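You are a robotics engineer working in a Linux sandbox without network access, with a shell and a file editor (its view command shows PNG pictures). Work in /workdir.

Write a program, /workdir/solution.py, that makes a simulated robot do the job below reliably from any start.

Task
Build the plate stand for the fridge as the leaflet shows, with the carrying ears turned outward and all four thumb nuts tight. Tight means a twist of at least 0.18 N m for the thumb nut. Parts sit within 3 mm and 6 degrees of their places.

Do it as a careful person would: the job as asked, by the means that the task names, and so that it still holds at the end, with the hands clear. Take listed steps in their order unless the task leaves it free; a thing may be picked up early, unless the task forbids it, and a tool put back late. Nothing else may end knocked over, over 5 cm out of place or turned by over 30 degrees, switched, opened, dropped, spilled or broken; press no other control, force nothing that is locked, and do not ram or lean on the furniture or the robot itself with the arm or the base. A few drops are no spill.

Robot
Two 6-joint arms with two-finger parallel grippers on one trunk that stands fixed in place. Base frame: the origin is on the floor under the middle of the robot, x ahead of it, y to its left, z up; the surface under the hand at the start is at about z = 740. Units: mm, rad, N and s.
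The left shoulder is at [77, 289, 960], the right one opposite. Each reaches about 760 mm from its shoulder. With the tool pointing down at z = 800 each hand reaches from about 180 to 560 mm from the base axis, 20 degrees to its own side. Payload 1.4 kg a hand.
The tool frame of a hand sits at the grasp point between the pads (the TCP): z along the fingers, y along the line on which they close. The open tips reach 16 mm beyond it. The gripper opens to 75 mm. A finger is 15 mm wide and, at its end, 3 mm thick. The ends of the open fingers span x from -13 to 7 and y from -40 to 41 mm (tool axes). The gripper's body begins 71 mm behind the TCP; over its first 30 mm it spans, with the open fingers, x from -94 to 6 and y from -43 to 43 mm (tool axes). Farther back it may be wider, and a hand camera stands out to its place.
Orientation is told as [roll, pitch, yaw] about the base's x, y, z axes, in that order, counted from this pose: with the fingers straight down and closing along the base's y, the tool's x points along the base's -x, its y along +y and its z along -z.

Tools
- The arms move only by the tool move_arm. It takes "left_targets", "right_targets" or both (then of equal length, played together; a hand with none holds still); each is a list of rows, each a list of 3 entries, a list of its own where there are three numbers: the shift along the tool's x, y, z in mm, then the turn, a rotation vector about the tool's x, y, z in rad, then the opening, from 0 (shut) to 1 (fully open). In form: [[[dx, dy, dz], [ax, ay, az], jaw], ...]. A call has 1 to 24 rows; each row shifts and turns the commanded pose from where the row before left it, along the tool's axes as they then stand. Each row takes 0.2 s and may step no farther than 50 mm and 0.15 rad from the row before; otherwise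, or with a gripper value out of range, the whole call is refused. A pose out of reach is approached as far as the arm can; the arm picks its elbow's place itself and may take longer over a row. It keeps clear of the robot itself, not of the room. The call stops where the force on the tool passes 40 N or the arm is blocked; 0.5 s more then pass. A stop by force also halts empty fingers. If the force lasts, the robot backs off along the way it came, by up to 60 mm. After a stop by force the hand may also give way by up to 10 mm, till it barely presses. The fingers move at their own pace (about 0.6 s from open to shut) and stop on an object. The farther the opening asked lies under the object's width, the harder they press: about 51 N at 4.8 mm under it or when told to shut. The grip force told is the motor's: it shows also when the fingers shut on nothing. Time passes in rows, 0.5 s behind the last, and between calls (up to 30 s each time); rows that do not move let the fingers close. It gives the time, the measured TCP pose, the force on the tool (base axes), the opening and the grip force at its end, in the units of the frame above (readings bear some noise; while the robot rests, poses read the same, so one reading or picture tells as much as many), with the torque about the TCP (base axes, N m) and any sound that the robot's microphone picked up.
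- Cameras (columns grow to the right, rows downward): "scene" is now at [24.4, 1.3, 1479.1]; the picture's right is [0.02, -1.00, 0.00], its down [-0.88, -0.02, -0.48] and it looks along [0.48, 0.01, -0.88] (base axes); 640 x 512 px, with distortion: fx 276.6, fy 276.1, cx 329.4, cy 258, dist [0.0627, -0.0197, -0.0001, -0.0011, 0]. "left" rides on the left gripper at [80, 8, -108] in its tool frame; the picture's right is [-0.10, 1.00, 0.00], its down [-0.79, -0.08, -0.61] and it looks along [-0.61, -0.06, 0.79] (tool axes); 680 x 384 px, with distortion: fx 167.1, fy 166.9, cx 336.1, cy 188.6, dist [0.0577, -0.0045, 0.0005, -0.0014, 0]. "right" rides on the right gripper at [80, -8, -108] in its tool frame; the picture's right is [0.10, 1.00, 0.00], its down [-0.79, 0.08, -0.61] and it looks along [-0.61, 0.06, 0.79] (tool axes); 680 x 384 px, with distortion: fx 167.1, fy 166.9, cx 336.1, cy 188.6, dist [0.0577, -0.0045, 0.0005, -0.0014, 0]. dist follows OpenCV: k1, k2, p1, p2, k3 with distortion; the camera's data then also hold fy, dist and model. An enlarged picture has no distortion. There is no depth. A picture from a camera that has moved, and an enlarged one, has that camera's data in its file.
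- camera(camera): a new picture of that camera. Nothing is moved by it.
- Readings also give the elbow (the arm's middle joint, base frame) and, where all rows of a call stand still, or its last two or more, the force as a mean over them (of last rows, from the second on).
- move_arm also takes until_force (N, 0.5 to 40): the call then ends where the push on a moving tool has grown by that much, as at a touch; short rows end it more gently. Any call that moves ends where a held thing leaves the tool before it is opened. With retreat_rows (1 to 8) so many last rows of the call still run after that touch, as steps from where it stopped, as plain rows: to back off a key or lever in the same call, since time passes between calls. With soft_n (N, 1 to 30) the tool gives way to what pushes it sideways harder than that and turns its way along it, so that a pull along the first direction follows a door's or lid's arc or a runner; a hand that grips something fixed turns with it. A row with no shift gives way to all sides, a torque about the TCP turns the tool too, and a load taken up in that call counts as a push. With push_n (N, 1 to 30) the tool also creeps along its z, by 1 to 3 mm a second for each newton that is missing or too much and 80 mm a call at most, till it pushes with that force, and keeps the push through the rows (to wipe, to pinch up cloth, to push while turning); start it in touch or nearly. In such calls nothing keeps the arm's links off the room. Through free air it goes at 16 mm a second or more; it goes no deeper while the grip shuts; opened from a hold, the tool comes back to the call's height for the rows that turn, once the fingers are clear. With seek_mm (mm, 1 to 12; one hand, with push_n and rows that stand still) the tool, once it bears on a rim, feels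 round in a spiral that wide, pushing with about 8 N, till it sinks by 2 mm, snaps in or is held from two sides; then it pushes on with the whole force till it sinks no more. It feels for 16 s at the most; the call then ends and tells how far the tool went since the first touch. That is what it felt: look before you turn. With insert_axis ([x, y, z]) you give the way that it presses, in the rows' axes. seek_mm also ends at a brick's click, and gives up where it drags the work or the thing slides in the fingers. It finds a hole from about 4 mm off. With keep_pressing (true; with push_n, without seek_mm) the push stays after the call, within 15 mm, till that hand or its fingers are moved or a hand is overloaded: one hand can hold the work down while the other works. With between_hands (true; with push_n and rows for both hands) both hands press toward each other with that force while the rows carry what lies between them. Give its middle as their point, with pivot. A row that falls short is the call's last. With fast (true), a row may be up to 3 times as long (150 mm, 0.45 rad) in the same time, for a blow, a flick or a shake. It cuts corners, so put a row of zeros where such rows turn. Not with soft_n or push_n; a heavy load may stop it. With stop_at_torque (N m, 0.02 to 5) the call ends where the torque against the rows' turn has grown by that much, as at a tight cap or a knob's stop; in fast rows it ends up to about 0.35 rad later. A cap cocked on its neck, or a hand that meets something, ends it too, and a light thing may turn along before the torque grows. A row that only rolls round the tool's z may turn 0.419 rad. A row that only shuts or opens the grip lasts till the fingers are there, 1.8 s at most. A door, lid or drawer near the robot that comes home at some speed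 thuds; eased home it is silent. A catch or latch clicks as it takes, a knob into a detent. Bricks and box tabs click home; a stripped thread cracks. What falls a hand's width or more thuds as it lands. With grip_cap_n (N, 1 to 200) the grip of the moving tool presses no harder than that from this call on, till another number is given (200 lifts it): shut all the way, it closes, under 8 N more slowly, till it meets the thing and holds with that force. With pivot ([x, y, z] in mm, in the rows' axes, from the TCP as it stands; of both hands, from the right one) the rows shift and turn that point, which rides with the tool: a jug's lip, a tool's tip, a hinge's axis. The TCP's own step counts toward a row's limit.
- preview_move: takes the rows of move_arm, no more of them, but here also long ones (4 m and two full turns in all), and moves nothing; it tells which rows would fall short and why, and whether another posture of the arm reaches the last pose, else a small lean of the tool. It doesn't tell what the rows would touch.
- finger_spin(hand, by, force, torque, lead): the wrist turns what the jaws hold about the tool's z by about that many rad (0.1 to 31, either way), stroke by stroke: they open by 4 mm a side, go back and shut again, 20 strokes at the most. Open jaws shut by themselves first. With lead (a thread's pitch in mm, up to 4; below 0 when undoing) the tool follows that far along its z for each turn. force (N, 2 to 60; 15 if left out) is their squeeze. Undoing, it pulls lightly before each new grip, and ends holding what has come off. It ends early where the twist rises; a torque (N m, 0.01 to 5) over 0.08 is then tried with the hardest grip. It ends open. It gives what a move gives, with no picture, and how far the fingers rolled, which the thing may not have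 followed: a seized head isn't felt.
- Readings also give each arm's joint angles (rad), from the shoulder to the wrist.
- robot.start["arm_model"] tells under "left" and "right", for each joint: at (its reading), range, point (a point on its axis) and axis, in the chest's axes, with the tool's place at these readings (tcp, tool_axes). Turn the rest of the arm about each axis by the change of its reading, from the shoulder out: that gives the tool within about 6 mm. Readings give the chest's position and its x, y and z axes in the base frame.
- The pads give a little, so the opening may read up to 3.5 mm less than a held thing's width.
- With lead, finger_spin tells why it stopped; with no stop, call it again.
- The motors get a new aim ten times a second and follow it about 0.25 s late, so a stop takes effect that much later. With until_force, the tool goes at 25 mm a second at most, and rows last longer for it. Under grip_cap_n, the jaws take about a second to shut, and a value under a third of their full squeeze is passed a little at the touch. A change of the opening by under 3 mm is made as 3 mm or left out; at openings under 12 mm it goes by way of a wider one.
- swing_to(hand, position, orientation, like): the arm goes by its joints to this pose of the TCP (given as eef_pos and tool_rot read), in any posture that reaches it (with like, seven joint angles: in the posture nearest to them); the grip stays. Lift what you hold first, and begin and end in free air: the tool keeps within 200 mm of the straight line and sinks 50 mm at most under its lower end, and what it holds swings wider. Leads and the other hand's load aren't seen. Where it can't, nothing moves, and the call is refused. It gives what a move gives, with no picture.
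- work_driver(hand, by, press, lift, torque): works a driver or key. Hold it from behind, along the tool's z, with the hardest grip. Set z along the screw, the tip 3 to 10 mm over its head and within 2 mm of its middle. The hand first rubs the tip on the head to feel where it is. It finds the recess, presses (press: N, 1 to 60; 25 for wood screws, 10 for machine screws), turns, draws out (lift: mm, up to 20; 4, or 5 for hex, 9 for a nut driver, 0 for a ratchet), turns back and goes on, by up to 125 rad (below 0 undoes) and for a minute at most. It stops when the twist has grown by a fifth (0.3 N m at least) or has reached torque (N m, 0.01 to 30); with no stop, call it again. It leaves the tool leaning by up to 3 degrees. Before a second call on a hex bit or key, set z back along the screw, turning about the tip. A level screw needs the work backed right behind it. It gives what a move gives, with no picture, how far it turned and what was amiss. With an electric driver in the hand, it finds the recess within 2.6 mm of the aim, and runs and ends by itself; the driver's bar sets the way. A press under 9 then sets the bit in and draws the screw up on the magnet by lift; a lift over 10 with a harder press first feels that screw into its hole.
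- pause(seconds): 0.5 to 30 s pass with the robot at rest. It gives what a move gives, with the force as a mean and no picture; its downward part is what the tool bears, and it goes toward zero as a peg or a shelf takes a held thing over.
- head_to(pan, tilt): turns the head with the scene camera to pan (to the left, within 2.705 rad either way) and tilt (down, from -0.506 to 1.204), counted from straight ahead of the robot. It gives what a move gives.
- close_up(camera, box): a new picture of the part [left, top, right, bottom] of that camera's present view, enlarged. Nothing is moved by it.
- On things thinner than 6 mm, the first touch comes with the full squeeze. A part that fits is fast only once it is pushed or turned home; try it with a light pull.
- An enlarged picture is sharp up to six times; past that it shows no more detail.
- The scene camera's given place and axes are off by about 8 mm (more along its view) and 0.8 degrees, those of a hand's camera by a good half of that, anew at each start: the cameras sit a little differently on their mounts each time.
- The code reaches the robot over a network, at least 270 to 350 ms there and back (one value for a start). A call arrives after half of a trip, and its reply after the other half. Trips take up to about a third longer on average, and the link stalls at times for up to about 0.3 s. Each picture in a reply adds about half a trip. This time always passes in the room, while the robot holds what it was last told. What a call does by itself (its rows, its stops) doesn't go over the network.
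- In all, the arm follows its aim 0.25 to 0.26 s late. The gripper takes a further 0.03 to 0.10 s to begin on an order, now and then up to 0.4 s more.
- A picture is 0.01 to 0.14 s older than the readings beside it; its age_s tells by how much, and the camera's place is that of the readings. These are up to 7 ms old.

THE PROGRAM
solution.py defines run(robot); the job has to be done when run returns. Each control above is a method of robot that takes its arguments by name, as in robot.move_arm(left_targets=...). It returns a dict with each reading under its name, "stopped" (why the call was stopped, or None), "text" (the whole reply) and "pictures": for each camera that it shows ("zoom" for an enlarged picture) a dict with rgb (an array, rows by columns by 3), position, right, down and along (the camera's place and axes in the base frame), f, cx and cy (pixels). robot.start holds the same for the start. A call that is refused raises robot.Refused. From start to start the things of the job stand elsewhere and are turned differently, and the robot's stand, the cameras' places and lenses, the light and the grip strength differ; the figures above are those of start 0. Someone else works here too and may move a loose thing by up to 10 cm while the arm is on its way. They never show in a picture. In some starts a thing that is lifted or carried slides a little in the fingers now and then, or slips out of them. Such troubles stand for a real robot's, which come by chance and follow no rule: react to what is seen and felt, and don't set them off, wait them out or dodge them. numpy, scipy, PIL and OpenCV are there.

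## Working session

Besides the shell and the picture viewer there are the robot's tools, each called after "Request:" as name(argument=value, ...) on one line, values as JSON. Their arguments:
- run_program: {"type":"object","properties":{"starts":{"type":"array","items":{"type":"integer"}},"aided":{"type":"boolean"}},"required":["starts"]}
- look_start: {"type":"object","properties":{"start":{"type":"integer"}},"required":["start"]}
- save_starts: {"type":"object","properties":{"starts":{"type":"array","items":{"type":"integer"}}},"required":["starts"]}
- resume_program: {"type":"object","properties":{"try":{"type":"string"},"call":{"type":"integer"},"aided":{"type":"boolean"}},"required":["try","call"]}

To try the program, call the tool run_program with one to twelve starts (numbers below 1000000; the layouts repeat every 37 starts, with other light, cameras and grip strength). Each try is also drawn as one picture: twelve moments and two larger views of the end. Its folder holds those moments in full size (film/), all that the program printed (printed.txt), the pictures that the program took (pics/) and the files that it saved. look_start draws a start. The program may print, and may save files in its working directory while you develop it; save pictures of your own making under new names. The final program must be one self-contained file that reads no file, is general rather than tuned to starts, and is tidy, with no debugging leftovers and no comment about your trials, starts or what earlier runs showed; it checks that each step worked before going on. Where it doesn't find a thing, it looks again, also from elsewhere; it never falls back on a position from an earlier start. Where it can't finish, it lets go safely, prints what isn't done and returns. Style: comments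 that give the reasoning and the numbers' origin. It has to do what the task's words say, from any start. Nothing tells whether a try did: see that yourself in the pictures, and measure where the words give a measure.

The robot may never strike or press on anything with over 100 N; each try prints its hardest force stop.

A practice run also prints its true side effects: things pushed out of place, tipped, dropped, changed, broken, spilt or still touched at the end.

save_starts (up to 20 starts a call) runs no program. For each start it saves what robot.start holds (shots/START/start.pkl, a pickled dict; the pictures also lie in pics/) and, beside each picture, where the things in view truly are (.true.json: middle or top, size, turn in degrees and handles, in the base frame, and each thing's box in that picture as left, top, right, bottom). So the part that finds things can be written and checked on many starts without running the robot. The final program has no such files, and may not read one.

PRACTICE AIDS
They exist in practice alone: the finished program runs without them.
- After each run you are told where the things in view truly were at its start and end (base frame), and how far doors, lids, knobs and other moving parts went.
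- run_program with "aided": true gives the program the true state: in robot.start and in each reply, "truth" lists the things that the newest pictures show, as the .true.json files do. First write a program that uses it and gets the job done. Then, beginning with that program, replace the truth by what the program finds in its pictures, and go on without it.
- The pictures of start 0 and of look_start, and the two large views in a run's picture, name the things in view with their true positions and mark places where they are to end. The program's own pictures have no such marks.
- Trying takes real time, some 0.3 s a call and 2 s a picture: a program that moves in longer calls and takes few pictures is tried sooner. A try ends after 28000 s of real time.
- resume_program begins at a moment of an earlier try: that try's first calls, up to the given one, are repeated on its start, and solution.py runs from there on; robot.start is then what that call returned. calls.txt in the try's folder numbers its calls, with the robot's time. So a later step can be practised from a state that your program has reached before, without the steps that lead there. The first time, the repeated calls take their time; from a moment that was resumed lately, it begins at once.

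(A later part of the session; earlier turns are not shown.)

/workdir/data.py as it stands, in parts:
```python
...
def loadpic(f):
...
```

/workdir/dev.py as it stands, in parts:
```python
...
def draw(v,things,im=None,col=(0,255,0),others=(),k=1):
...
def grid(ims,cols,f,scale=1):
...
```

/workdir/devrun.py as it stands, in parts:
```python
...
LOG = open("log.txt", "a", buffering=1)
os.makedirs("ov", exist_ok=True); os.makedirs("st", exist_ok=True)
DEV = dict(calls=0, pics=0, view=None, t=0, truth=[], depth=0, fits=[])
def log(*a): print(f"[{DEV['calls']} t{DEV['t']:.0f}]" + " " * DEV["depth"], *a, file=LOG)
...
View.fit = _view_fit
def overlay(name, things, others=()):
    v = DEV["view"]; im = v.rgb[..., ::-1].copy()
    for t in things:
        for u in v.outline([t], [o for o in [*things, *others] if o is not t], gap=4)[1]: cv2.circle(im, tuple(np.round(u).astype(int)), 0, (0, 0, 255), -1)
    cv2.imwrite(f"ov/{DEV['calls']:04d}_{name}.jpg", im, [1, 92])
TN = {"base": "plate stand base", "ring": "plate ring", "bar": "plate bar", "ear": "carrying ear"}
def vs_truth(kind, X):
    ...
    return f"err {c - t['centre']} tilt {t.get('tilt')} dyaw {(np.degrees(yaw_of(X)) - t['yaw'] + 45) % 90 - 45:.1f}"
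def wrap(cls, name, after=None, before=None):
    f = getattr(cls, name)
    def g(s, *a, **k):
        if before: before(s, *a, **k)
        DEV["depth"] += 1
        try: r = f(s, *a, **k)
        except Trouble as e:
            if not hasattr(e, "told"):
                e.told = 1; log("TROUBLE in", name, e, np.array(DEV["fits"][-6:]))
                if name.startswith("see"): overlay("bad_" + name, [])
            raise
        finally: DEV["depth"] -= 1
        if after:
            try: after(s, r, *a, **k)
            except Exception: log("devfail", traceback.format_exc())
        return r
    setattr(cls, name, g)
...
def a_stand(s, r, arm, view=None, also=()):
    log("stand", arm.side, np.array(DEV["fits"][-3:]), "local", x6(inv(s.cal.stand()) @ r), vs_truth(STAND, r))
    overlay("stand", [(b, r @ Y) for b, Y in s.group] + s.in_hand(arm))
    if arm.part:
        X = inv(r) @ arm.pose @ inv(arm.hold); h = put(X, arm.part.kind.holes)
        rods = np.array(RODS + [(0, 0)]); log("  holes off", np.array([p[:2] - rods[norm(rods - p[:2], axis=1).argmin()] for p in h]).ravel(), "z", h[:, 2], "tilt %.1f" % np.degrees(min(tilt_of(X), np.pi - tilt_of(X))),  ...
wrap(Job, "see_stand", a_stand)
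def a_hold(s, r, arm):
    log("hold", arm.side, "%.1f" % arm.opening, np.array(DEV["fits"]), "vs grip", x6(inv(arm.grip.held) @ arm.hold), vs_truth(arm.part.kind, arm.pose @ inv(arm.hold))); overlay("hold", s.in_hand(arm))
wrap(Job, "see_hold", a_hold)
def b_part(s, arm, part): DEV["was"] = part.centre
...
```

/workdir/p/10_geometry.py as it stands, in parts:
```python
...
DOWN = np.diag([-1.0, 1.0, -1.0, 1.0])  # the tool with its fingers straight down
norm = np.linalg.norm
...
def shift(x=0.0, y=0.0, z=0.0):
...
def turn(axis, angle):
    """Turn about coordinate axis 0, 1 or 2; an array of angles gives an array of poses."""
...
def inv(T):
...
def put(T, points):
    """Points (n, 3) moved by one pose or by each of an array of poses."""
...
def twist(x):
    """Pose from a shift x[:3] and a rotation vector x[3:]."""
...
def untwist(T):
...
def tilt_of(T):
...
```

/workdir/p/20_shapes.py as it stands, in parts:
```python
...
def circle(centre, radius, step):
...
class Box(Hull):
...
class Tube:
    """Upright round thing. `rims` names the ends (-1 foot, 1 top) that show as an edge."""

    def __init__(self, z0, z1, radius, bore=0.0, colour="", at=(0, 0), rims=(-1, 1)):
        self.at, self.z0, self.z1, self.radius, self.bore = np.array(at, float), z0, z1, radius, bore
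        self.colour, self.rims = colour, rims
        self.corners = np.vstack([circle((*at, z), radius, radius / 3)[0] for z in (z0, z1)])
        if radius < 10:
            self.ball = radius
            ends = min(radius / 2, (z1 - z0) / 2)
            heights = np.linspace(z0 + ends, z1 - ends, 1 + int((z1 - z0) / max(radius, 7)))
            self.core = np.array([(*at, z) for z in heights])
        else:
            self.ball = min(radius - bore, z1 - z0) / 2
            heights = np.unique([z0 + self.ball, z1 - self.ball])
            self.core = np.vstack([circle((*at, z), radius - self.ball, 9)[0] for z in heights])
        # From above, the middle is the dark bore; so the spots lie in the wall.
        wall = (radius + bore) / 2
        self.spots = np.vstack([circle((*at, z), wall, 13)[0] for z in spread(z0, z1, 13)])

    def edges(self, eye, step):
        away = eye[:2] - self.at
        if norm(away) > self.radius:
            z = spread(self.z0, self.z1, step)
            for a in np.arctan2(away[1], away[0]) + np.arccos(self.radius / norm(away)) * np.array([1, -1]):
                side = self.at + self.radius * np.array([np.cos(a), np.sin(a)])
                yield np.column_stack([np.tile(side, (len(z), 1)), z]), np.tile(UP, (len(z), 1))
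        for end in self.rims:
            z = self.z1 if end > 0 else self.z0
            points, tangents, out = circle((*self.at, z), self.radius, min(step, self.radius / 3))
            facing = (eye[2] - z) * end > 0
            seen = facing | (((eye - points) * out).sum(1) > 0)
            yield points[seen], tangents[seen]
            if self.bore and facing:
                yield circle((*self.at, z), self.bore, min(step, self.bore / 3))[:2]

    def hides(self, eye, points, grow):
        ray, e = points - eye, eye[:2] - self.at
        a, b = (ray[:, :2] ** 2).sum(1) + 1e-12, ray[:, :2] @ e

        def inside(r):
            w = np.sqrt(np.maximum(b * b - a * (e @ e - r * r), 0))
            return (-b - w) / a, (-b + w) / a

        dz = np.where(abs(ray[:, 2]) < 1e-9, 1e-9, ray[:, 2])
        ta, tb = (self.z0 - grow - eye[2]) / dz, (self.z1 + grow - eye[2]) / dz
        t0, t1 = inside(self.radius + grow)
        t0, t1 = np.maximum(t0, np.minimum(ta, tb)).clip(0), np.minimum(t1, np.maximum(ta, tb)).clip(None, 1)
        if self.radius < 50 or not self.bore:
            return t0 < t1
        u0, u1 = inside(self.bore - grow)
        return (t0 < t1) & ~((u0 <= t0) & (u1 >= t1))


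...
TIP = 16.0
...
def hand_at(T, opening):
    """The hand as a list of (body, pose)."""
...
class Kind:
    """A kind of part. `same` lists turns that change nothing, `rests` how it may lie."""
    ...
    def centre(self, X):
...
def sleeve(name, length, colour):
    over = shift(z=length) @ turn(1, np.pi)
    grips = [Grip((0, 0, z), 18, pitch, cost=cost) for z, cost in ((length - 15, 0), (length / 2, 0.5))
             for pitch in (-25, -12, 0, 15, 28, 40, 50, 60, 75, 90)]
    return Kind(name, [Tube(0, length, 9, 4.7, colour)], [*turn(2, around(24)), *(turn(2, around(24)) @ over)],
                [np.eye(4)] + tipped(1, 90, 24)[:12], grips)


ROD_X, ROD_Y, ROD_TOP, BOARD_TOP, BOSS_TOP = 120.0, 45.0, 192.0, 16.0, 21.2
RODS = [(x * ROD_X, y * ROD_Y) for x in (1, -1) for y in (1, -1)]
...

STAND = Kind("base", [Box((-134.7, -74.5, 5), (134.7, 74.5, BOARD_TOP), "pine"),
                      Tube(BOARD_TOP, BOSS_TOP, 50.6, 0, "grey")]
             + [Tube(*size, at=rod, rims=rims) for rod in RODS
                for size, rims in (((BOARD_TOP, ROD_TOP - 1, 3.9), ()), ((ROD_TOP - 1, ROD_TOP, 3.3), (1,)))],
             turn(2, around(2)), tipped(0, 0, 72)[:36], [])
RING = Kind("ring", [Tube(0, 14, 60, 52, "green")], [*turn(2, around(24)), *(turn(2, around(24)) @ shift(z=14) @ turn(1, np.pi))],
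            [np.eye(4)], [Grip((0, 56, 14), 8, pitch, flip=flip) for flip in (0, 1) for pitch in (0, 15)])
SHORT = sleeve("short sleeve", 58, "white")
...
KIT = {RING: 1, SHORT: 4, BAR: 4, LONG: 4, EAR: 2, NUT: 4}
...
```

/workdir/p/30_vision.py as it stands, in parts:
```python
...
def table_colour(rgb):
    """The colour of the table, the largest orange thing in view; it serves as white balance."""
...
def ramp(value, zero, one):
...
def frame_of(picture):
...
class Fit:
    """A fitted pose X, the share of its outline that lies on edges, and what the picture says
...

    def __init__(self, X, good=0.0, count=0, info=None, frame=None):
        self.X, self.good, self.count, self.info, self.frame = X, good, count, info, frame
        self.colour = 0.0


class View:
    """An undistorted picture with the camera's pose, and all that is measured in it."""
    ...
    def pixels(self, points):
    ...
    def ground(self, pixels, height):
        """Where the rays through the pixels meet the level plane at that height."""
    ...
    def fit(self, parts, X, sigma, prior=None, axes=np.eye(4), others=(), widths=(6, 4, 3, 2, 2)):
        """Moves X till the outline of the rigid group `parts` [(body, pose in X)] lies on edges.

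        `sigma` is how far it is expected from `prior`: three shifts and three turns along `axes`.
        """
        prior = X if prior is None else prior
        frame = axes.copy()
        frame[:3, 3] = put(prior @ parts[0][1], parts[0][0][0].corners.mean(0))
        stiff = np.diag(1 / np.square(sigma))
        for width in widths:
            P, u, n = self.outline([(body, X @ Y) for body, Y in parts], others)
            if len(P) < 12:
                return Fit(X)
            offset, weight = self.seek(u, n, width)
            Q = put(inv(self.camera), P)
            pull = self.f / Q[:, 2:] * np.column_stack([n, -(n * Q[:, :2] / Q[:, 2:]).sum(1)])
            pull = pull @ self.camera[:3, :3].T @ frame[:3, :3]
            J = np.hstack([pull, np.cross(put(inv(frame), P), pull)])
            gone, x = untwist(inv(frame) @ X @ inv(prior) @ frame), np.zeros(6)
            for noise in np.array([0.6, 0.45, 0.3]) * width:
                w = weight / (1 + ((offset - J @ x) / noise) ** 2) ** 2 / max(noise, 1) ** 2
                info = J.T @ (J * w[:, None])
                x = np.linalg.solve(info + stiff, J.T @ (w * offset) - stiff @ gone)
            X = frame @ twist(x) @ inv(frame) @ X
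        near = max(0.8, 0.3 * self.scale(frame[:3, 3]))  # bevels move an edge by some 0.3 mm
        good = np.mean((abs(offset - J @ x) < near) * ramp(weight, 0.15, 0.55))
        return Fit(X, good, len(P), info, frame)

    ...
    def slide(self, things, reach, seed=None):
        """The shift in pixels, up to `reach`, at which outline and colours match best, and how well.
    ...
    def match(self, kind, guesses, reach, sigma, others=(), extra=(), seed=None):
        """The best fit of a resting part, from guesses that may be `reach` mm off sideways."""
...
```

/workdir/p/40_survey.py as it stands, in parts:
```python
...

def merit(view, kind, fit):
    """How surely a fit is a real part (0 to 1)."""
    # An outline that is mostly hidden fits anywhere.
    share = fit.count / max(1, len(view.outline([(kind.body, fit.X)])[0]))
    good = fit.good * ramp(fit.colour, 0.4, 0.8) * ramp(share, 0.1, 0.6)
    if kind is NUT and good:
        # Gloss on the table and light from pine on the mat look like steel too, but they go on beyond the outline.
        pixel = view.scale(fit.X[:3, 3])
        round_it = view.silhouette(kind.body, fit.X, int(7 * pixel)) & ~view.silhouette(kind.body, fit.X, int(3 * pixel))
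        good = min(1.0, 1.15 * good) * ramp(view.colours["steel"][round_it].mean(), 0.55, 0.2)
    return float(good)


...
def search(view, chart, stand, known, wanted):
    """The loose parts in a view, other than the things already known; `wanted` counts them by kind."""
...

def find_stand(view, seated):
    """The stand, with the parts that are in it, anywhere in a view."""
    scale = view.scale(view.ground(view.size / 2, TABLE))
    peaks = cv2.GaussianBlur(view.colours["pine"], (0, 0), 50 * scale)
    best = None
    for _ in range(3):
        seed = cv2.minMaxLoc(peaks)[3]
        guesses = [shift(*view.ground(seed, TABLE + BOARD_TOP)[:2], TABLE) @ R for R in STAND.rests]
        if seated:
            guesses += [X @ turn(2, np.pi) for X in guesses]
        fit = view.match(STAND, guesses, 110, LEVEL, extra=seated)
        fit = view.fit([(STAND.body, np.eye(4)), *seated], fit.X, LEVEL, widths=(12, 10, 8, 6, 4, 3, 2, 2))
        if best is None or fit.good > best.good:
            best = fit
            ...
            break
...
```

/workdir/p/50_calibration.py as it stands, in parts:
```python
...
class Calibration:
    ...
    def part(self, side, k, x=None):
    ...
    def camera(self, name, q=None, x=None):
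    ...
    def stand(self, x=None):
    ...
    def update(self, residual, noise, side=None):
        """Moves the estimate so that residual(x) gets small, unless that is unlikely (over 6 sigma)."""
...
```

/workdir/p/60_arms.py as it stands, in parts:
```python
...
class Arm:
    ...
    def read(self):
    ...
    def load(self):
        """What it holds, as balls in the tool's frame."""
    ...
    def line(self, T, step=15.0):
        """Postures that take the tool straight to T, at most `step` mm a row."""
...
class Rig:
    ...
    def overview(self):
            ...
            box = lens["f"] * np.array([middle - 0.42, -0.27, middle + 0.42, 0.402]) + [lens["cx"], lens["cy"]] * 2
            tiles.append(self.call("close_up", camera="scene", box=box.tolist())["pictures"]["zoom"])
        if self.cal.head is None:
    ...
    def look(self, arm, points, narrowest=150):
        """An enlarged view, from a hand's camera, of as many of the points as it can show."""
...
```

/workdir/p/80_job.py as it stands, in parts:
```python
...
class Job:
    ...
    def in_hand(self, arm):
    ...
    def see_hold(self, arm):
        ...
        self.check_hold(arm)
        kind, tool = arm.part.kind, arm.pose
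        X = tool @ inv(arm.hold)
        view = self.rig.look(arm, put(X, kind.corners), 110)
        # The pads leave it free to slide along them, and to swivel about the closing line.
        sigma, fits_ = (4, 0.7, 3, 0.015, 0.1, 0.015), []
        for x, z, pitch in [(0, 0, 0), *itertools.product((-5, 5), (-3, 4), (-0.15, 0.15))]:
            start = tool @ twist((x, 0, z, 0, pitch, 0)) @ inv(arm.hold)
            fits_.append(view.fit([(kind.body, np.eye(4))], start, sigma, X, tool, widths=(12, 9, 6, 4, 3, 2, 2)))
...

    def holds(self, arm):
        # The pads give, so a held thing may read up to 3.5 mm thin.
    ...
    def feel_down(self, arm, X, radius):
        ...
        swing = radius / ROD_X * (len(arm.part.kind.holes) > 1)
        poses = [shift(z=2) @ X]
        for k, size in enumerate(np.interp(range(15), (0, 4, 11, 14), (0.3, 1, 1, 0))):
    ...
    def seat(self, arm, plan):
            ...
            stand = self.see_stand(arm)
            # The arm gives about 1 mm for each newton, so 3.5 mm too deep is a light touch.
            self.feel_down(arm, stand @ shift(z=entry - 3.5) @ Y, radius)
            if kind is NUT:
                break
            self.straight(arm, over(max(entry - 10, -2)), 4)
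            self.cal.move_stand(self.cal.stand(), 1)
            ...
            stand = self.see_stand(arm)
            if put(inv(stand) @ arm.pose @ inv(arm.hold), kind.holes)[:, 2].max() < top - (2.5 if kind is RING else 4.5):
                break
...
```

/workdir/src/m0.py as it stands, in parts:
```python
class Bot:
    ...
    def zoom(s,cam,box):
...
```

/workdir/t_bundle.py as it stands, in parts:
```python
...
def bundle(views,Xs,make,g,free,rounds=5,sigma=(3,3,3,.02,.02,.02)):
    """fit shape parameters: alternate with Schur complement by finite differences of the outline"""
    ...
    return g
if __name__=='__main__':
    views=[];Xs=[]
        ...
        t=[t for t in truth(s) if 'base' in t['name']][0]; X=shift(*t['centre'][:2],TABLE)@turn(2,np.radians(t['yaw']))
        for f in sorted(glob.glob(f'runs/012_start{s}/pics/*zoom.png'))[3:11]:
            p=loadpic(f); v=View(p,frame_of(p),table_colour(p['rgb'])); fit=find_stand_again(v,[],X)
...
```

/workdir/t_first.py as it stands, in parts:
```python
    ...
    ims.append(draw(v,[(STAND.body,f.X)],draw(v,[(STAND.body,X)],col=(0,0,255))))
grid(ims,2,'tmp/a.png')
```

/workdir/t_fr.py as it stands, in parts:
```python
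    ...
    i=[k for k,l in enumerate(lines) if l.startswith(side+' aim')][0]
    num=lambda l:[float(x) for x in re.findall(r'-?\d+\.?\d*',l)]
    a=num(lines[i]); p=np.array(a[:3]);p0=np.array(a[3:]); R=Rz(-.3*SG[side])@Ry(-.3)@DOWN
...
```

```bash
cd /workdir; cat > t_sleeve.py <<'E'
exec(open('t_bundle.py').read().split("if __name__")[0])
import re
def frames(run,pat):
    """(call, picture file) for logged lines"""
    calls=[l.split() for l in open(f'runs/{run}/calls.txt')]; shots=[int(c[0]) for c in calls if c[-1]=='close_up']
    files=dict(zip(shots,sorted(glob.glob(f'runs/{run}/pics/*zoom.png'))))
    for l in open(f'runs/{run}/log.txt'):
        m=re.match(r'\[(\d+) t\d+\]\s*'+pat,l)
        if m: yield int(m[1]),files[int(m[1])],l
def make(g): return [Tube(0,58,g[0],g[1]),Tube(g[3],58-g[3],0.0+g[2]+1e-3,0,rims=(-1,1))][:1]+[Ring2(g[2],g[3])]
class Ring2:
    def __init__(s,r,d): s.r,s.d=r,d; s.corners=np.zeros((1,3)); s.colour=''
    def edges(s,eye,step):
        z=58.1 if eye[2]>58 else -.1 if eye[2]<0 else None
        if z is not None:
            P,T,o=circle((0,0,58-s.d if z>1 else s.d),s.r,min(step,1.5)); yield P+(eye-P)*((z-P[:,2:])/(eye[2]-P[:,2:])),T
    def hides(s,eye,p,g): return np.zeros(len(p),bool)
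if __name__=='__main__':
    views=[];Xs=[];ims=[]
    for s in (0,3,5,10):
        run=f'012_start{s}'; seen=set()
        for c,f,l in frames(run,'part short|hold .* 1[56]'):
            p=loadpic(f); C=frame_of(p); v=View(p,C,table_colour(loadpic(f'runs/{run}/pics/000_right.png')['rgb']))
            if 'part' in l:
                if 'tilt 90' in l: continue
                cen=np.array(re.findall(r'-?\d+\.?\d*',l.split('[')[2])[:3],float); cen=v.ground(v.size/2,cen[2])
                fit=v.match(SHORT,[shift(*cen-[0,0,29])],12,(15,15,10,.05,.05,.1))
            else: continue
            fit=v.fit([(SHORT.body,np.eye(4))],fit.X,(15,15,15,.1,.1,.1),widths=(10,8,6,4,3,2))
            print(s,c,fit.good,fit.count)
            if fit.good>.7: views.append(v);Xs.append(fit.X)
    g=bundle(views,Xs,make,[9,5.85,4.66,1.2],[0,1,2],6,(5,5,5,.05,.05,.05))
    for v,X in zip(views,Xs):
        u=v.pixels(put(X,(0,0,45))).astype(int); im=draw(v,[(make(g),X)],k=2); x,y=np.clip(2*u-170,0,[1020,428]); ims.append(im[y:y+340,x:x+340])
    grid(ims[:12],4,'tmp/a.png')
E
OMP_NUM_THREADS=1 python t_sleeve.py
```

```text
0 72 0.8680203 197
0 133 0.42430297 185
3 73 0.9447236 199
3 120 0.9381443 194
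3 144 0.93467337 199
3 205 0.9020619 194
5 74 0.994709 189
5 96 0.9748744 199
5 118 0.9791667 192
10 74 0.91052634 190
10 102 0.417433 241
0 good 0.938 [9.   5.72 4.49 1.2 ]
1 good 0.968 [9.   5.73 4.49 1.2 ]
2 good 0.969 [9.01 5.74 4.49 1.2 ]
3 good 0.968 [9.01 5.74 4.49 1.2 ]
4 good 0.968 [9.02 5.74 4.5  1.2 ]
5 good 0.969 [9.02 5.75 4.5  1.2 ]
```

View /workdir/tmp/a.png

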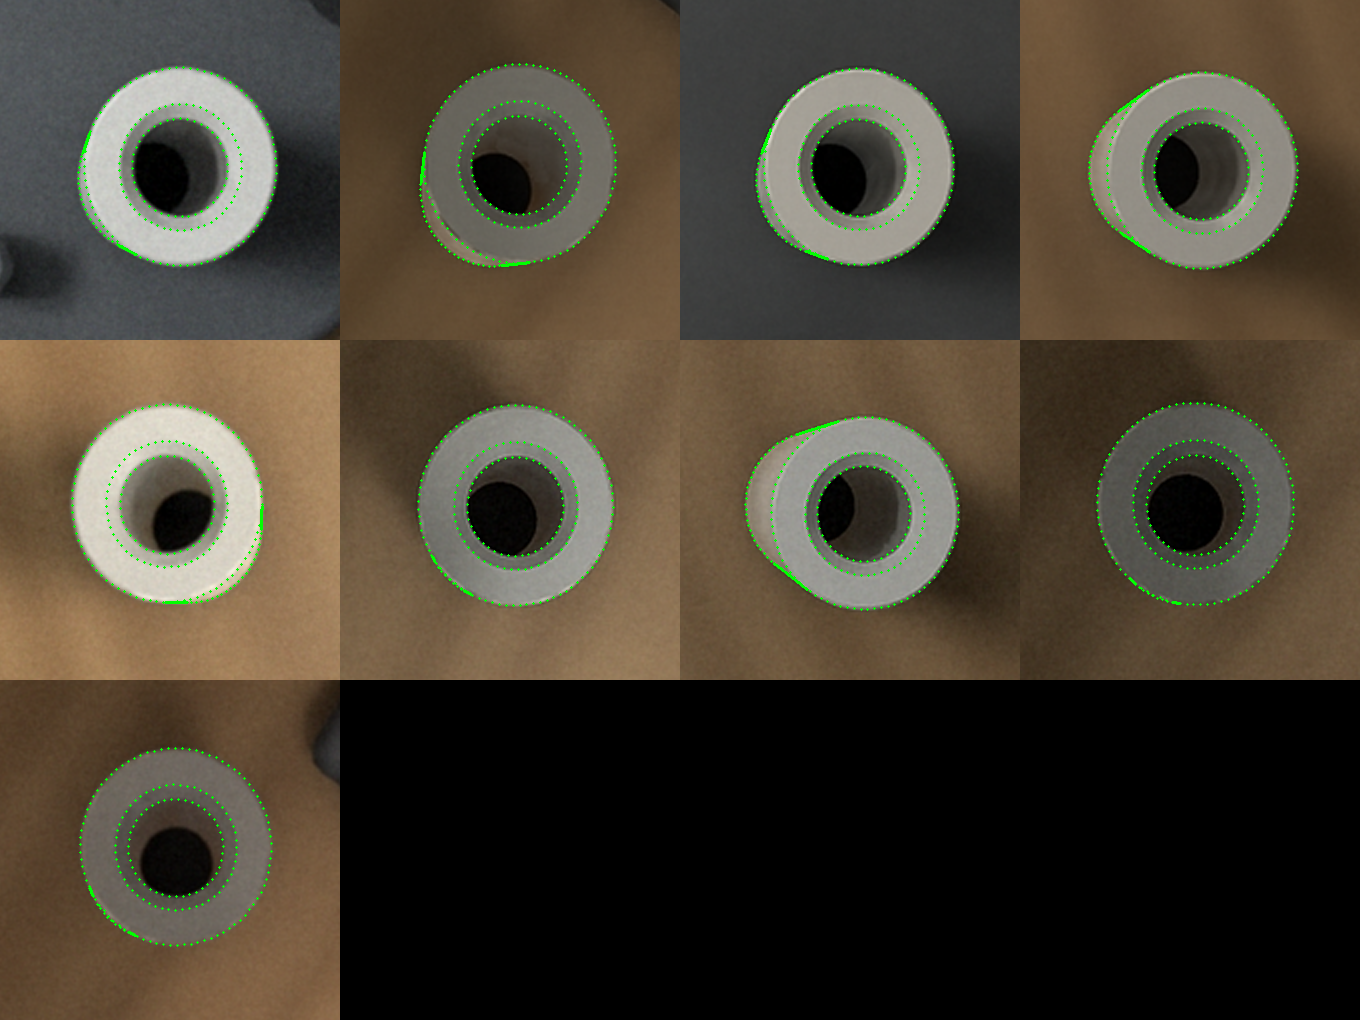

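```bash
cd /workdir; python - <<'E'
s=open('p/20_shapes.py').read()
s=s.replace('''    def __init__(self, z0, z1, radius, bore=0.0, colour="", at=(0, 0), rims=(-1, 1)):''','''    def __init__(self, z0, z1, radius, bore=0.0, colour="", at=(0, 0), rims=(-1, 1), chamfer=0.0):''')
s=s.replace("        self.colour, self.rims = colour, rims\n","        self.colour, self.rims, self.chamfer, self.mouth = colour, rims, chamfer, bore + chamfer\n")
s=s.replace('''                yield circle((*self.at, z), self.bore, min(step, self.bore / 3))[:2]
''','''                yield circle((*self.at, z), self.mouth, min(step, self.bore / 3))[:2]
            if self.chamfer and facing:
                # The bore's near end, and what shows of its far end through that.
                near, far = (z - end * depth for depth in (self.chamfer, self.z1 - self.z0 - self.chamfer))
                yield circle((*self.at, near), self.bore, min(step, self.bore / 3))[:2]
                points, tangents, _ = circle((*self.at, far), self.bore, min(step, self.bore / 3))
                seen = norm((eye + (points - eye) * (near - eye[2]) / (far - eye[2]))[:, :2] - self.at, axis=1) < self.bore
                yield points[seen], tangents[seen]
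''')
s=s.replace('''        if self.radius < 50 or not self.bore:
            return t0 < t1
        u0, u1 = inside(self.bore - grow)''','''        if not self.bore:
            return t0 < t1
        u0, u1 = inside(self.mouth - grow)''')
s=s.replace("Tube(0, length, 9, 4.7, colour)","Tube(0, length, 9, 4.5, colour, chamfer=1.2)")
s=s.replace("120.0, 45.0, 192.0, 16.0, 21.2","120.0, 45.0, 192.0, 18.0, 23.0")
s=s.replace('''STAND = Kind("base", [Box((-134.7, -74.5, 5), (134.7, 74.5, BOARD_TOP), "pine"),
                      Tube(BOARD_TOP, BOSS_TOP, 50.6, 0, "grey")]''','''# Board and boss have rounded edges, which show 2 mm lower than their tops.
STAND = Kind("base", [Box((-134.7, -74.6, 4.2), (134.7, 74.6, BOARD_TOP - 2), "pine"),
                      Tube(BOARD_TOP - 2, BOSS_TOP - 1.8, 50.8, 0, "grey", rims=(1,))]''')
s=s.replace("((ROD_TOP - 1, ROD_TOP, 3.3), (1,))","((ROD_TOP - 1, ROD_TOP, 3.1), (1,))")
open('p/20_shapes.py','w').write(s)

s=open('p/40_survey.py').read()
s=s.replace('''def merit(view, kind, fit):
    """How surely a fit is a real part (0 to 1)."""''','''def merit(view, kind, fit):
    """How surely a fit is a real part (0 to 1)."""
    # From close by the outline says nearly all; and in the hand's shadow, white takes on the table's colour.
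    benefit = 0.8 * ramp(view.scale(fit.X[:3, 3]), 1.8, 3)''')
s=s.replace("good = fit.good * ramp(fit.colour, 0.4, 0.8) * ramp(share, 0.1, 0.6)","good = fit.good * max(benefit, ramp(fit.colour, 0.4, 0.8)) * ramp(share, 0.1, 0.6)")
s=s.replace('''def find_stand(view, seated):''','''def find_held(view, kind, tool, hold):
    """A part in the fingers. The pads leave it free to slide along them and to swivel about the closing line."""
    X, pads = tool @ inv(hold), tool @ shift(z=TIP - 7)
    sigma, scale = np.array([4, 0.7, 3, 0.015, 0.06, 0.015]), view.scale(pads[:3, 3])
    starts = [X]
    for pitch in (0, 0.07, -0.07, 0.2, -0.2):
        start = pads @ turn(1, pitch) @ inv(pads) @ X
        step = view.slide([(kind.body, start)], int(9 * scale))[1]
        starts.append(shift(*view.camera[:3, :2] @ step / scale) @ start)

    def worth(fit):
        # By the length of outline that it explains: seen end on, a sleeve's top alone fits at many tilts.
        moved = untwist(inv(pads) @ fit.X @ inv(X) @ pads)
        return fit.count * (fit.good - 0.4) - np.square(moved / sigma).sum()

    return max((view.fit([(kind.body, np.eye(4))], start, sigma, X, tool, widths=(12, 9, 6, 4, 3, 2, 2)) for start in starts), key=worth)


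def find_stand(view, seated):''')
open('p/40_survey.py','w').write(s)

s=open('p/80_job.py').read()
i=s.index("        kind, tool = arm.part.kind, arm.pose\n"); j=s.index("    def holds(self")
s=s[:i]+'''        kind, tool = arm.part.kind, arm.pose
        view = self.rig.look(arm, put(tool @ inv(arm.hold), kind.corners), 130)
        fit = find_held(view, kind, tool, arm.hold)
        arm.hold = inv(fit.X) @ tool
        return fit

'''+s[j:]
s=s.replace("so 3.5 mm too deep is a light touch","so 6 mm too deep is a light touch").replace("shift(z=entry - 3.5) @ Y","shift(z=entry - 6) @ Y").replace("max(entry - 10, -2)","max(entry - 12, -2)")
s=s.replace("poses = [shift(z=2) @ X]","poses = [shift(z=z) @ X for z in (7, 4, 2)]")
s=s.replace("(2.5 if kind is RING else 4.5)","(2.5 if kind is RING else 6)")
open('p/80_job.py','w').write(s)

s=open('devrun.py').read()
s=s.replace('''def overlay(name, things, others=()):
    v = DEV["view"];''','''def overlay(name, things, others=(), **more):
    v = DEV["view"]; bodies = {id(k.body): k.name for k in [STAND, *KIT]}
    pickle.dump(dict(name=name, call=DEV["calls"], pic=DEV["pics"], camera=v.camera, screens=[X for _, X in v.screens], truth=DEV["truth"], things=[(bodies[id(b)], X) for b, X in things], **more), FRAMES); FRAMES.flush()
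    v = DEV["view"];''')
s=s.replace('os.makedirs("ov"','FRAMES = open("frames.pkl", "ab")\nos.makedirs("ov"')
s=s.replace('''"%.1f" % arm.opening, np.array(DEV["fits"]), "vs grip"''','''"%.1f good %.2f n %d" % (arm.opening, r.good, r.count), "vs grip"''')
s=s.replace('overlay("hold", s.in_hand(arm))','overlay("hold", s.in_hand(arm), tool=arm.pose, prior=DEV["prior"], opening=arm.opening)')
s=s.replace('wrap(Job, "see_hold", a_hold)','wrap(Job, "see_hold", a_hold, lambda s, arm: DEV.update(prior=arm.hold))')
s=s.replace('''vs_truth(arm.part.kind, r @ X))
''','''true_miss(arm.part.kind, r, X))
''')
s=s.replace('def wrap(cls','''def true_miss(kind, stand, X):
    """estimated minus true place of a part relative to the stand"""
    out = []
    for name, c in ((TN.get(kind.name, kind.name), kind.centre(stand @ X)), (TN["base"], put(stand, (0, 0, 96)))):
        T = [t for t in DEV["truth"] if t["name"] == name]
        if not T: return ""
        t = min(T, key=lambda t: norm(c - t["centre"])); out.append((c - t["centre"], t))
    return f"BIAS {stand[:3, :3].T @ (out[0][0] - out[1][0])} truetilt {out[0][1].get('tilt')}"
def wrap(cls''')
open('devrun.py','w').write(s)
E
cat > t_hold0.py <<'E'
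exec(open('t_sleeve.py').read().split("if __name__")[0])
ims=[]
class U(pickle.Unpickler):
    def persistent_load(s,i): return None if i=='robot' else globals()[i[6:]] if i.startswith('class ') else {k.name:k for k in [STAND,*KIT]}[i]
    def find_class(s,m,n): return globals()[n] if 'run_path' in m else super().find_class(m,n)
for s in (0,3,5,10):
    run=f'012_start{s}'; job=U(open(sorted(glob.glob(f'runs/{run}/st/*.pkl'))[0],'rb')).load(); L=open(f'runs/{run}/log.txt').read()
    last=None
    for c,f,l in frames(run,'hold .* 1[56]'):
        side=l.split()[3]; op=float(l.split()[4]); dev=np.array(re.findall(r'-?\d+\.?\d*',l.split('vs grip')[1])[:6],float)
        m=re.search(r'\[%d t\d+\]\s*picked pitch (\d+)'%c,L)
        if m:
            est=int(m[1]); g=min(SHORT.grips[:10],key=lambda g:abs(np.degrees(tilt_of(g.held@twist(dev*[1,1,1,.01745,.01745,.01745])@DOWN))-est)+.01*g.cost); hold=g.held; n=0
        n+=1
        if n>2: continue
        p=loadpic(f); v=View(p,job.cal.mounts[side]@twist(job.cal.part(side,2)),job.rig.whites[side],hand_at(np.eye(4),op))
        t0=time.time(); fit=find_held(v,SHORT,np.eye(4),hold); hold=inv(fit.X)
        print(s,c,'%.2f %d'%(fit.good,fit.count),untwist(inv(g.held)@hold)*[1,1,1,57,57,57],'was',dev,'%.1f'%(time.time()-t0))
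        if n==1: ims.append(draw(v,[(SHORT.body,fit.X)])[:,170:510])
grid(ims,4,'tmp/a.png')
E
OMP_NUM_THREADS=1 python t_hold0.py
```

```text
Traceback (most recent call last):
  File "/workdir/t_hold0.py", line 1, in <module>
    exec(open('t_sleeve.py').read().split("if __name__")[0])
    ~~~~^^^^^^^^^^^^^^^^^^^^^^^^^^^^^^^^^^^^^^^^^^^^^^^^^^^^
  File "<string>", line 1
    exec(open('t_bundle.py').read().split("
                                          ^
SyntaxError: unterminated string literal (detected at line 1)
```

View /workdir/tmp/a.png

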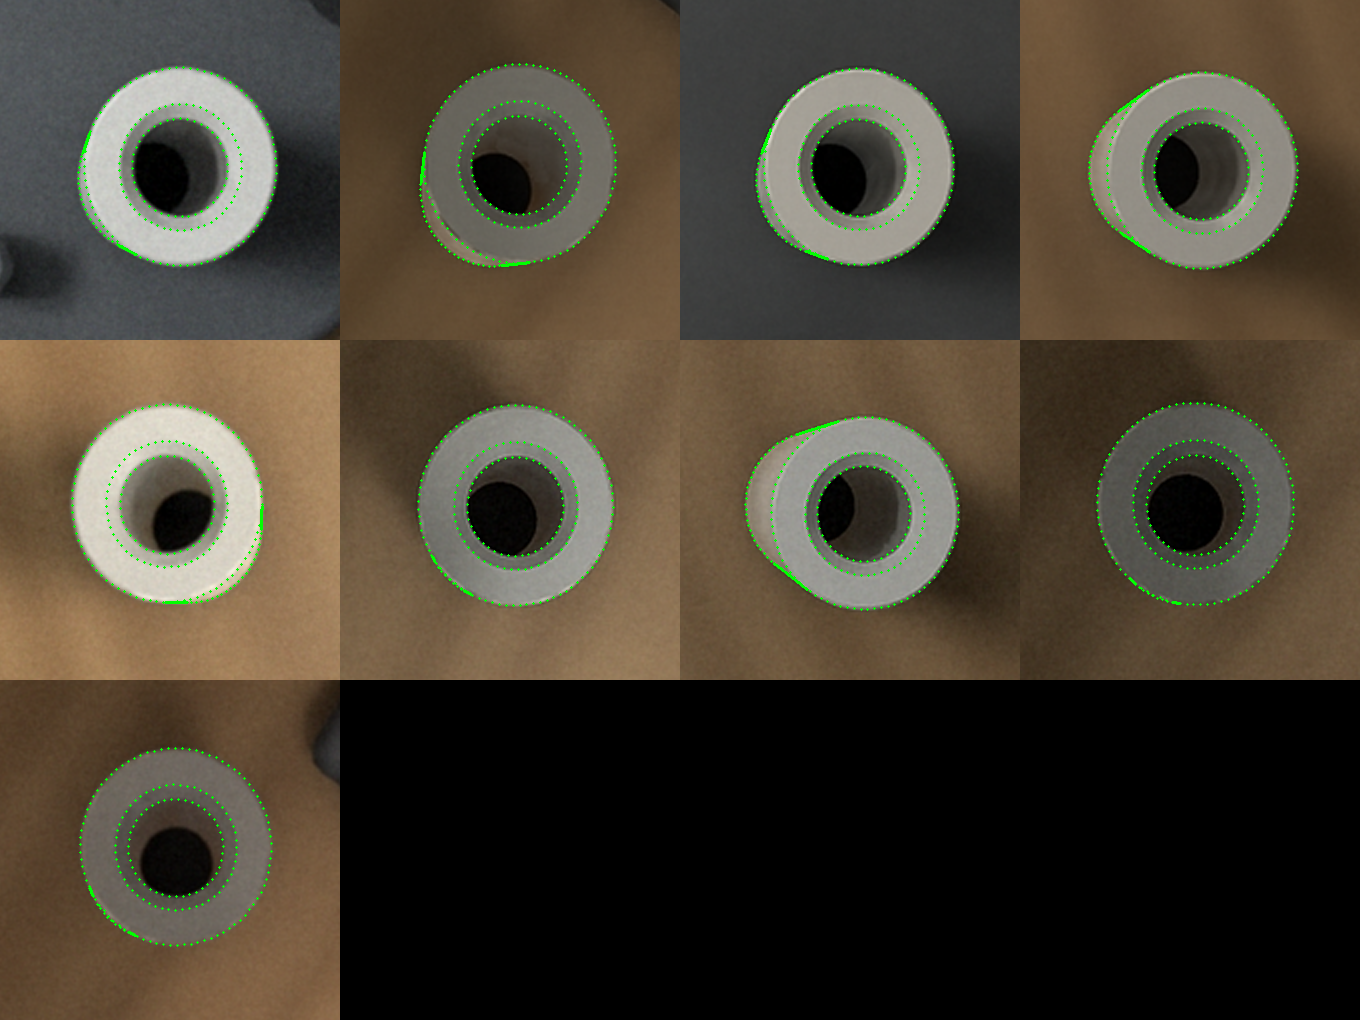

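```bash
cd /workdir; cat >> dev.py <<'E'
def frames(run,pat):
    """(call, picture file, line) for logged lines"""
    calls=[l.split() for l in open(f'runs/{run}/calls.txt')]; shots=[int(c[0]) for c in calls if c[-1]=='close_up']
    files=dict(zip(shots,sorted(glob.glob(f'runs/{run}/pics/*zoom.png'))))
    for l in open(f'runs/{run}/log.txt'):
        m=re.match(r'\[(\d+) t\d+\]\s*'+pat,l)
        if m: yield int(m[1]),files[int(m[1])],l
KINDS={k.name:k for k in [STAND,*KIT]}
class U(pickle.Unpickler):
    def persistent_load(s,i): return None if i=='robot' else globals()[i[6:]] if i.startswith('class ') else KINDS[i]
    def find_class(s,m,n): return globals()[n] if 'run_path' in m else super().find_class(m,n)
def loadjob(f): return U(open(f,'rb')).load()
def dumped(run,*names):
    files=sorted(glob.glob(f'runs/{run}/pics/*zoom.png')); f=open(f'runs/{run}/frames.pkl','rb')
    while True:
        try: d=pickle.load(f)
        except EOFError: return
        if d['name'] in names: d['file']=files[d['pic']-1]; d['things']=[(KINDS[k],X) for k,X in d['things']]; yield d
E
sed -i '1s/.*/from dev import */; /^class U/,/find_class/d' t_hold0.py; OMP_NUM_THREADS=1 python t_hold0.py
```

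```text
0 77 0.90 270 [-2.66 -0.08 -0.43  1.02  0.27  0.45] was [-0.82 -0.14 -2.12  0.09  6.9   0.06] 0.6
0 79 0.84 328 [-2.09 -0.23 -0.06  1.25  5.4   0.64] was [-0.83 -0.17 -2.08  0.1   7.02  0.07] 0.4
0 138 0.94 253 [-0.79 -0.01  2.57 -0.1   0.08 -0.05] was [-0.44  0.05  1.97 -0.09  0.07 -0.04] 0.3
0 140 0.90 254 [-0.9  -0.04  2.76 -0.01  0.11 -0.01] was [0.11 0.17 1.02 0.09 0.02 0.04] 0.3
0 172 0.97 194 [-4.13 -0.3  -4.9  -0.02 -2.03  0.15] was [-4.13 -0.28 -4.9  -0.03 -2.08  0.12] 0.3
0 174 1.00 123 [-4.17 -0.29 -5.51 -0.03 -0.69  0.2 ] was [-4.16 -0.29 -5.52 -0.05 -0.68  0.2 ] 0.3
3 78 0.99 243 [ 1.72 -0.57 -2.47  0.24  0.47  0.13] was [ 2.38 -0.68 -3.65  0.29  0.24  0.15] 0.4
3 81 0.88 311 [ 2.09 -0.66 -2.37  0.44  6.34  0.28] was [ 2.96 -0.83 -4.73  0.07  0.23  0.06] 0.4
3 125 0.95 271 [-2.88 -0.57  1.06  0.09  0.23  0.01] was [-1.75 -0.77 -1.07 -0.    0.18 -0.05] 0.4
3 128 0.96 272 [-2.76 -0.58  0.73  0.25  0.28  0.08] was [-2.39 -0.66  0.1   0.19  0.21  0.04] 0.3
3 149 0.92 275 [-3.25 -0.62  1.07  0.2   0.53  0.05] was [-1.67 -0.81 -0.89  0.48  5.14  0.23] 0.3
3 151 0.91 274 [-3.2  -0.64  1.02  0.13  0.53  0.02] was [-0.24 -0.92 -3.38  0.12  3.2   0.05] 0.3
3 210 0.87 304 [ 1.01 -0.01 -1.25 -0.49  4.9  -0.29] was [ 0.35 -0.1  -1.08  0.25 -0.02  0.12] 0.3
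3 212 0.85 308 [ 0.94 -0.   -1.14 -0.69  4.76 -0.39] was [ 0.6  -0.13 -1.54  0.24 -0.1   0.11] 0.4
5 79 0.96 227 [ 1.37 -0.1   0.3   0.32  0.47  0.16] was [ 1.72 -0.14  0.06  0.23  0.42  0.12] 0.5
5 82 0.87 322 [ 2.47 -0.1   0.43 -0.17  8.91 -0.14] was [ 2.51 -0.29 -1.2   0.06  0.3   0.04] 0.3
5 101 0.90 322 [ 0.32 -0.22 -2.46  0.19  7.37  0.14] was [ 1.44 -0.28 -4.89  0.1   7.34  0.05] 0.3
5 103 0.89 324 [ 0.15 -0.18 -2.06  0.23  7.26  0.17] was [ 2.76 -0.38 -7.05  0.07  9.    0.04] 0.3
5 123 0.82 336 [-1.11 -0.05 -0.42  0.42  6.98  0.26] was [-0.91 -0.09 -0.8   0.25  6.99  0.17] 0.3
5 126 0.87 336 [-0.3  -0.11 -0.68  0.56 14.29  0.4 ] was [-0.25 -0.04 -2.2  -0.03  7.38  0.01] 0.3
10 79 0.91 263 [-1.26  0.2   1.99  0.13  0.71  0.06] was [-0.8   0.21  1.43  0.09  0.53  0.04] 0.3
10 81 0.92 266 [-1.58  0.22  2.6   0.08  0.75  0.04] was [-0.58  0.17  1.12  0.02  0.52  0.01] 0.3
10 107 1.00 105 [ 3.34  0.04 -2.27 -0.07 -0.05  0.08] was [ 3.36  0.04 -2.3  -0.07 -0.08  0.08] 0.3
10 110 1.00 106 [ 2.95  0.27 -2.18 -0.    0.44 -0.01] was [ 2.93  0.27 -2.16  0.    0.48 -0.01] 0.3
```

View /workdir/tmp/a.png

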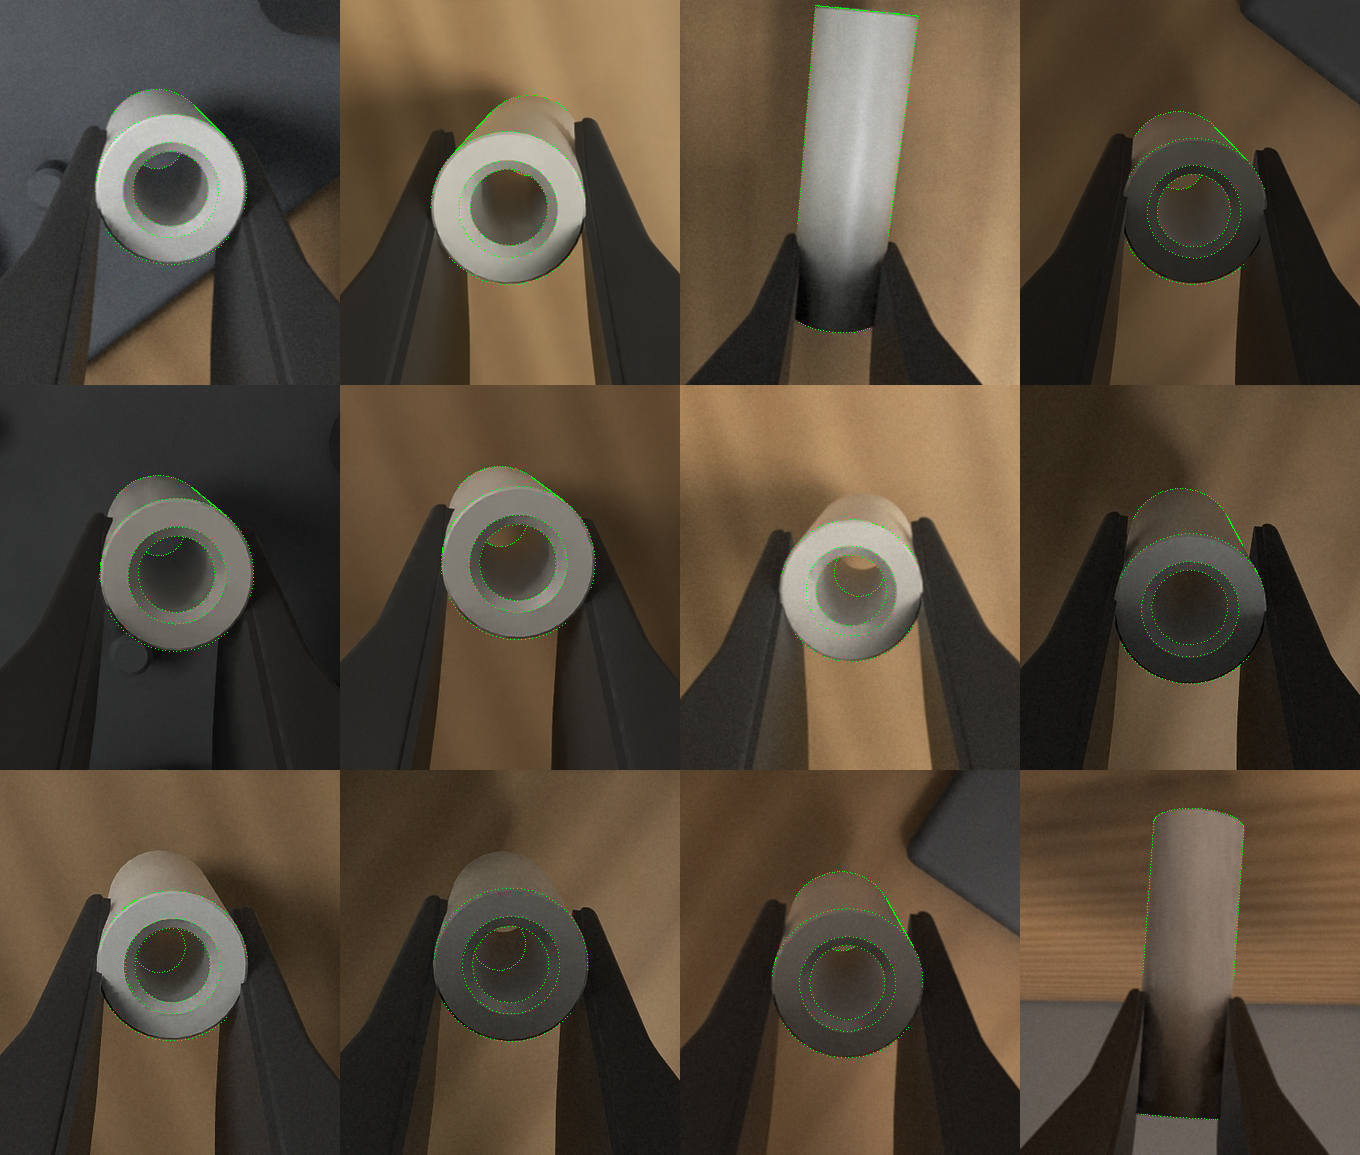

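```bash
cd /workdir; python - <<'E'
s=open('p/30_vision.py').read()
s=s.replace('''    def __init__(self, X, good=0.0, count=0, info=None, frame=None):
        self.X, self.good, self.count, self.info, self.frame = X, good, count, info, frame
        self.colour = 0.0
''','''    def __init__(self, X, pixels=np.empty((0, 2)), on_edge=np.empty(0), info=None, frame=None):
        self.X, self.pixels, self.on_edge, self.info, self.frame = X, pixels, on_edge, info, frame
        self.count, self.good, self.colour = len(pixels), on_edge.sum() / max(len(pixels), 1), 0.0

    @property
    def explained(self):
        """The length of outline on edges less that off them, in cells of 8 pixels, so that no edge counts twice."""
        on, off = (len(np.unique(self.pixels[which] // 8, axis=0)) for which in (self.on_edge > 0.3, self.on_edge <= 0.3))
        return on - off
''')
s=s.replace('''        good = np.mean((abs(offset - J @ x) < near) * ramp(weight, 0.15, 0.55))
        return Fit(X, good, len(P), info, frame)''','''        return Fit(X, u, (abs(offset - J @ x) < near) * ramp(weight, 0.15, 0.55), info, frame)''')
open('p/30_vision.py','w').write(s)
s=open('p/40_survey.py').read()
s=s.replace('''        # By the length of outline that it explains: seen end on, a sleeve's top alone fits at many tilts.
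        moved = untwist(inv(pads) @ fit.X @ inv(X) @ pads)
        return fit.count * (fit.good - 0.4) - np.square(moved / sigma).sum()''','''        # Seen end on, a sleeve's top alone fits at many tilts; but mostly a part stays as it was taken.
        moved = untwist(inv(pads) @ fit.X @ inv(X) @ pads)
        return fit.explained - 5 * np.log1p(np.square(moved / (5, 1, 5, 0.015, 0.015, 0.015))).sum()''')
open('p/40_survey.py','w').write(s)
E
sed -i "s/(fit.good,fit.count)/(fit.good,fit.explained)/" t_hold0.py; OMP_NUM_THREADS=1 python t_hold0.py | cut -c1-70
```

```text
0 77 0.90 107 [-2.66 -0.08 -0.43  1.02  0.27  0.45] was [-0.82 -0.14 -
0 79 0.88 98 [-2.76 -0.09 -0.3   0.7   0.29  0.3 ] was [-0.83 -0.17 -2
0 138 0.94 114 [-0.79 -0.01  2.57 -0.1   0.08 -0.05] was [-0.44  0.05 
0 140 0.90 113 [-0.9  -0.04  2.76 -0.01  0.11 -0.01] was [0.11 0.17 1.
0 172 0.97 78 [-4.13 -0.3  -4.9  -0.02 -2.03  0.15] was [-4.13 -0.28 -
0 174 1.00 79 [-4.17 -0.29 -5.51 -0.03 -0.69  0.2 ] was [-4.16 -0.29 -
3 78 0.99 127 [ 1.72 -0.57 -2.47  0.24  0.47  0.13] was [ 2.38 -0.68 -
3 81 0.91 91 [ 1.6  -0.57 -2.28  0.12  0.49  0.07] was [ 2.96 -0.83 -4
3 125 0.95 127 [-2.88 -0.57  1.06  0.09  0.23  0.01] was [-1.75 -0.77 
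3 128 0.96 127 [-2.76 -0.58  0.73  0.25  0.28  0.08] was [-2.39 -0.66 
3 149 0.92 116 [-3.25 -0.62  1.07  0.2   0.53  0.05] was [-1.67 -0.81 
3 151 0.91 106 [-3.2  -0.64  1.02  0.13  0.53  0.02] was [-0.24 -0.92 
3 210 0.91 99 [ 0.19 -0.13 -0.78  0.23  0.    0.11] was [ 0.35 -0.1  -
3 212 0.88 86 [ 0.09 -0.15 -0.61  0.24 -0.05  0.11] was [ 0.6  -0.13 -
5 79 0.96 121 [ 1.37 -0.1   0.3   0.32  0.47  0.16] was [ 1.72 -0.14  
5 82 0.92 104 [ 0.91 -0.07  1.1   0.22  0.47  0.11] was [ 2.51 -0.29 -
5 101 0.93 104 [-0.75 -0.07 -1.92 -0.1  -0.12 -0.05] was [ 1.44 -0.28 
5 103 0.94 114 [-0.79 -0.05 -1.86 -0.04 -0.11 -0.02] was [ 2.76 -0.38 
5 123 0.89 114 [-2.44  0.03  0.06  0.59  0.36  0.27] was [-0.91 -0.09 
5 126 0.97 134 [-2.6   0.01  0.41  0.46  0.36  0.2 ] was [-0.25 -0.04 
10 79 0.91 103 [-1.26  0.2   1.99  0.13  0.71  0.06] was [-0.8   0.21 
10 81 0.92 114 [-1.58  0.22  2.59  0.08  0.75  0.04] was [-0.58  0.17 
10 107 1.00 65 [ 3.34  0.04 -2.28 -0.07 -0.05  0.08] was [ 3.36  0.04 
10 110 1.00 65 [ 2.95  0.27 -2.18  0.    0.45 -0.01] was [ 2.93  0.27 
```

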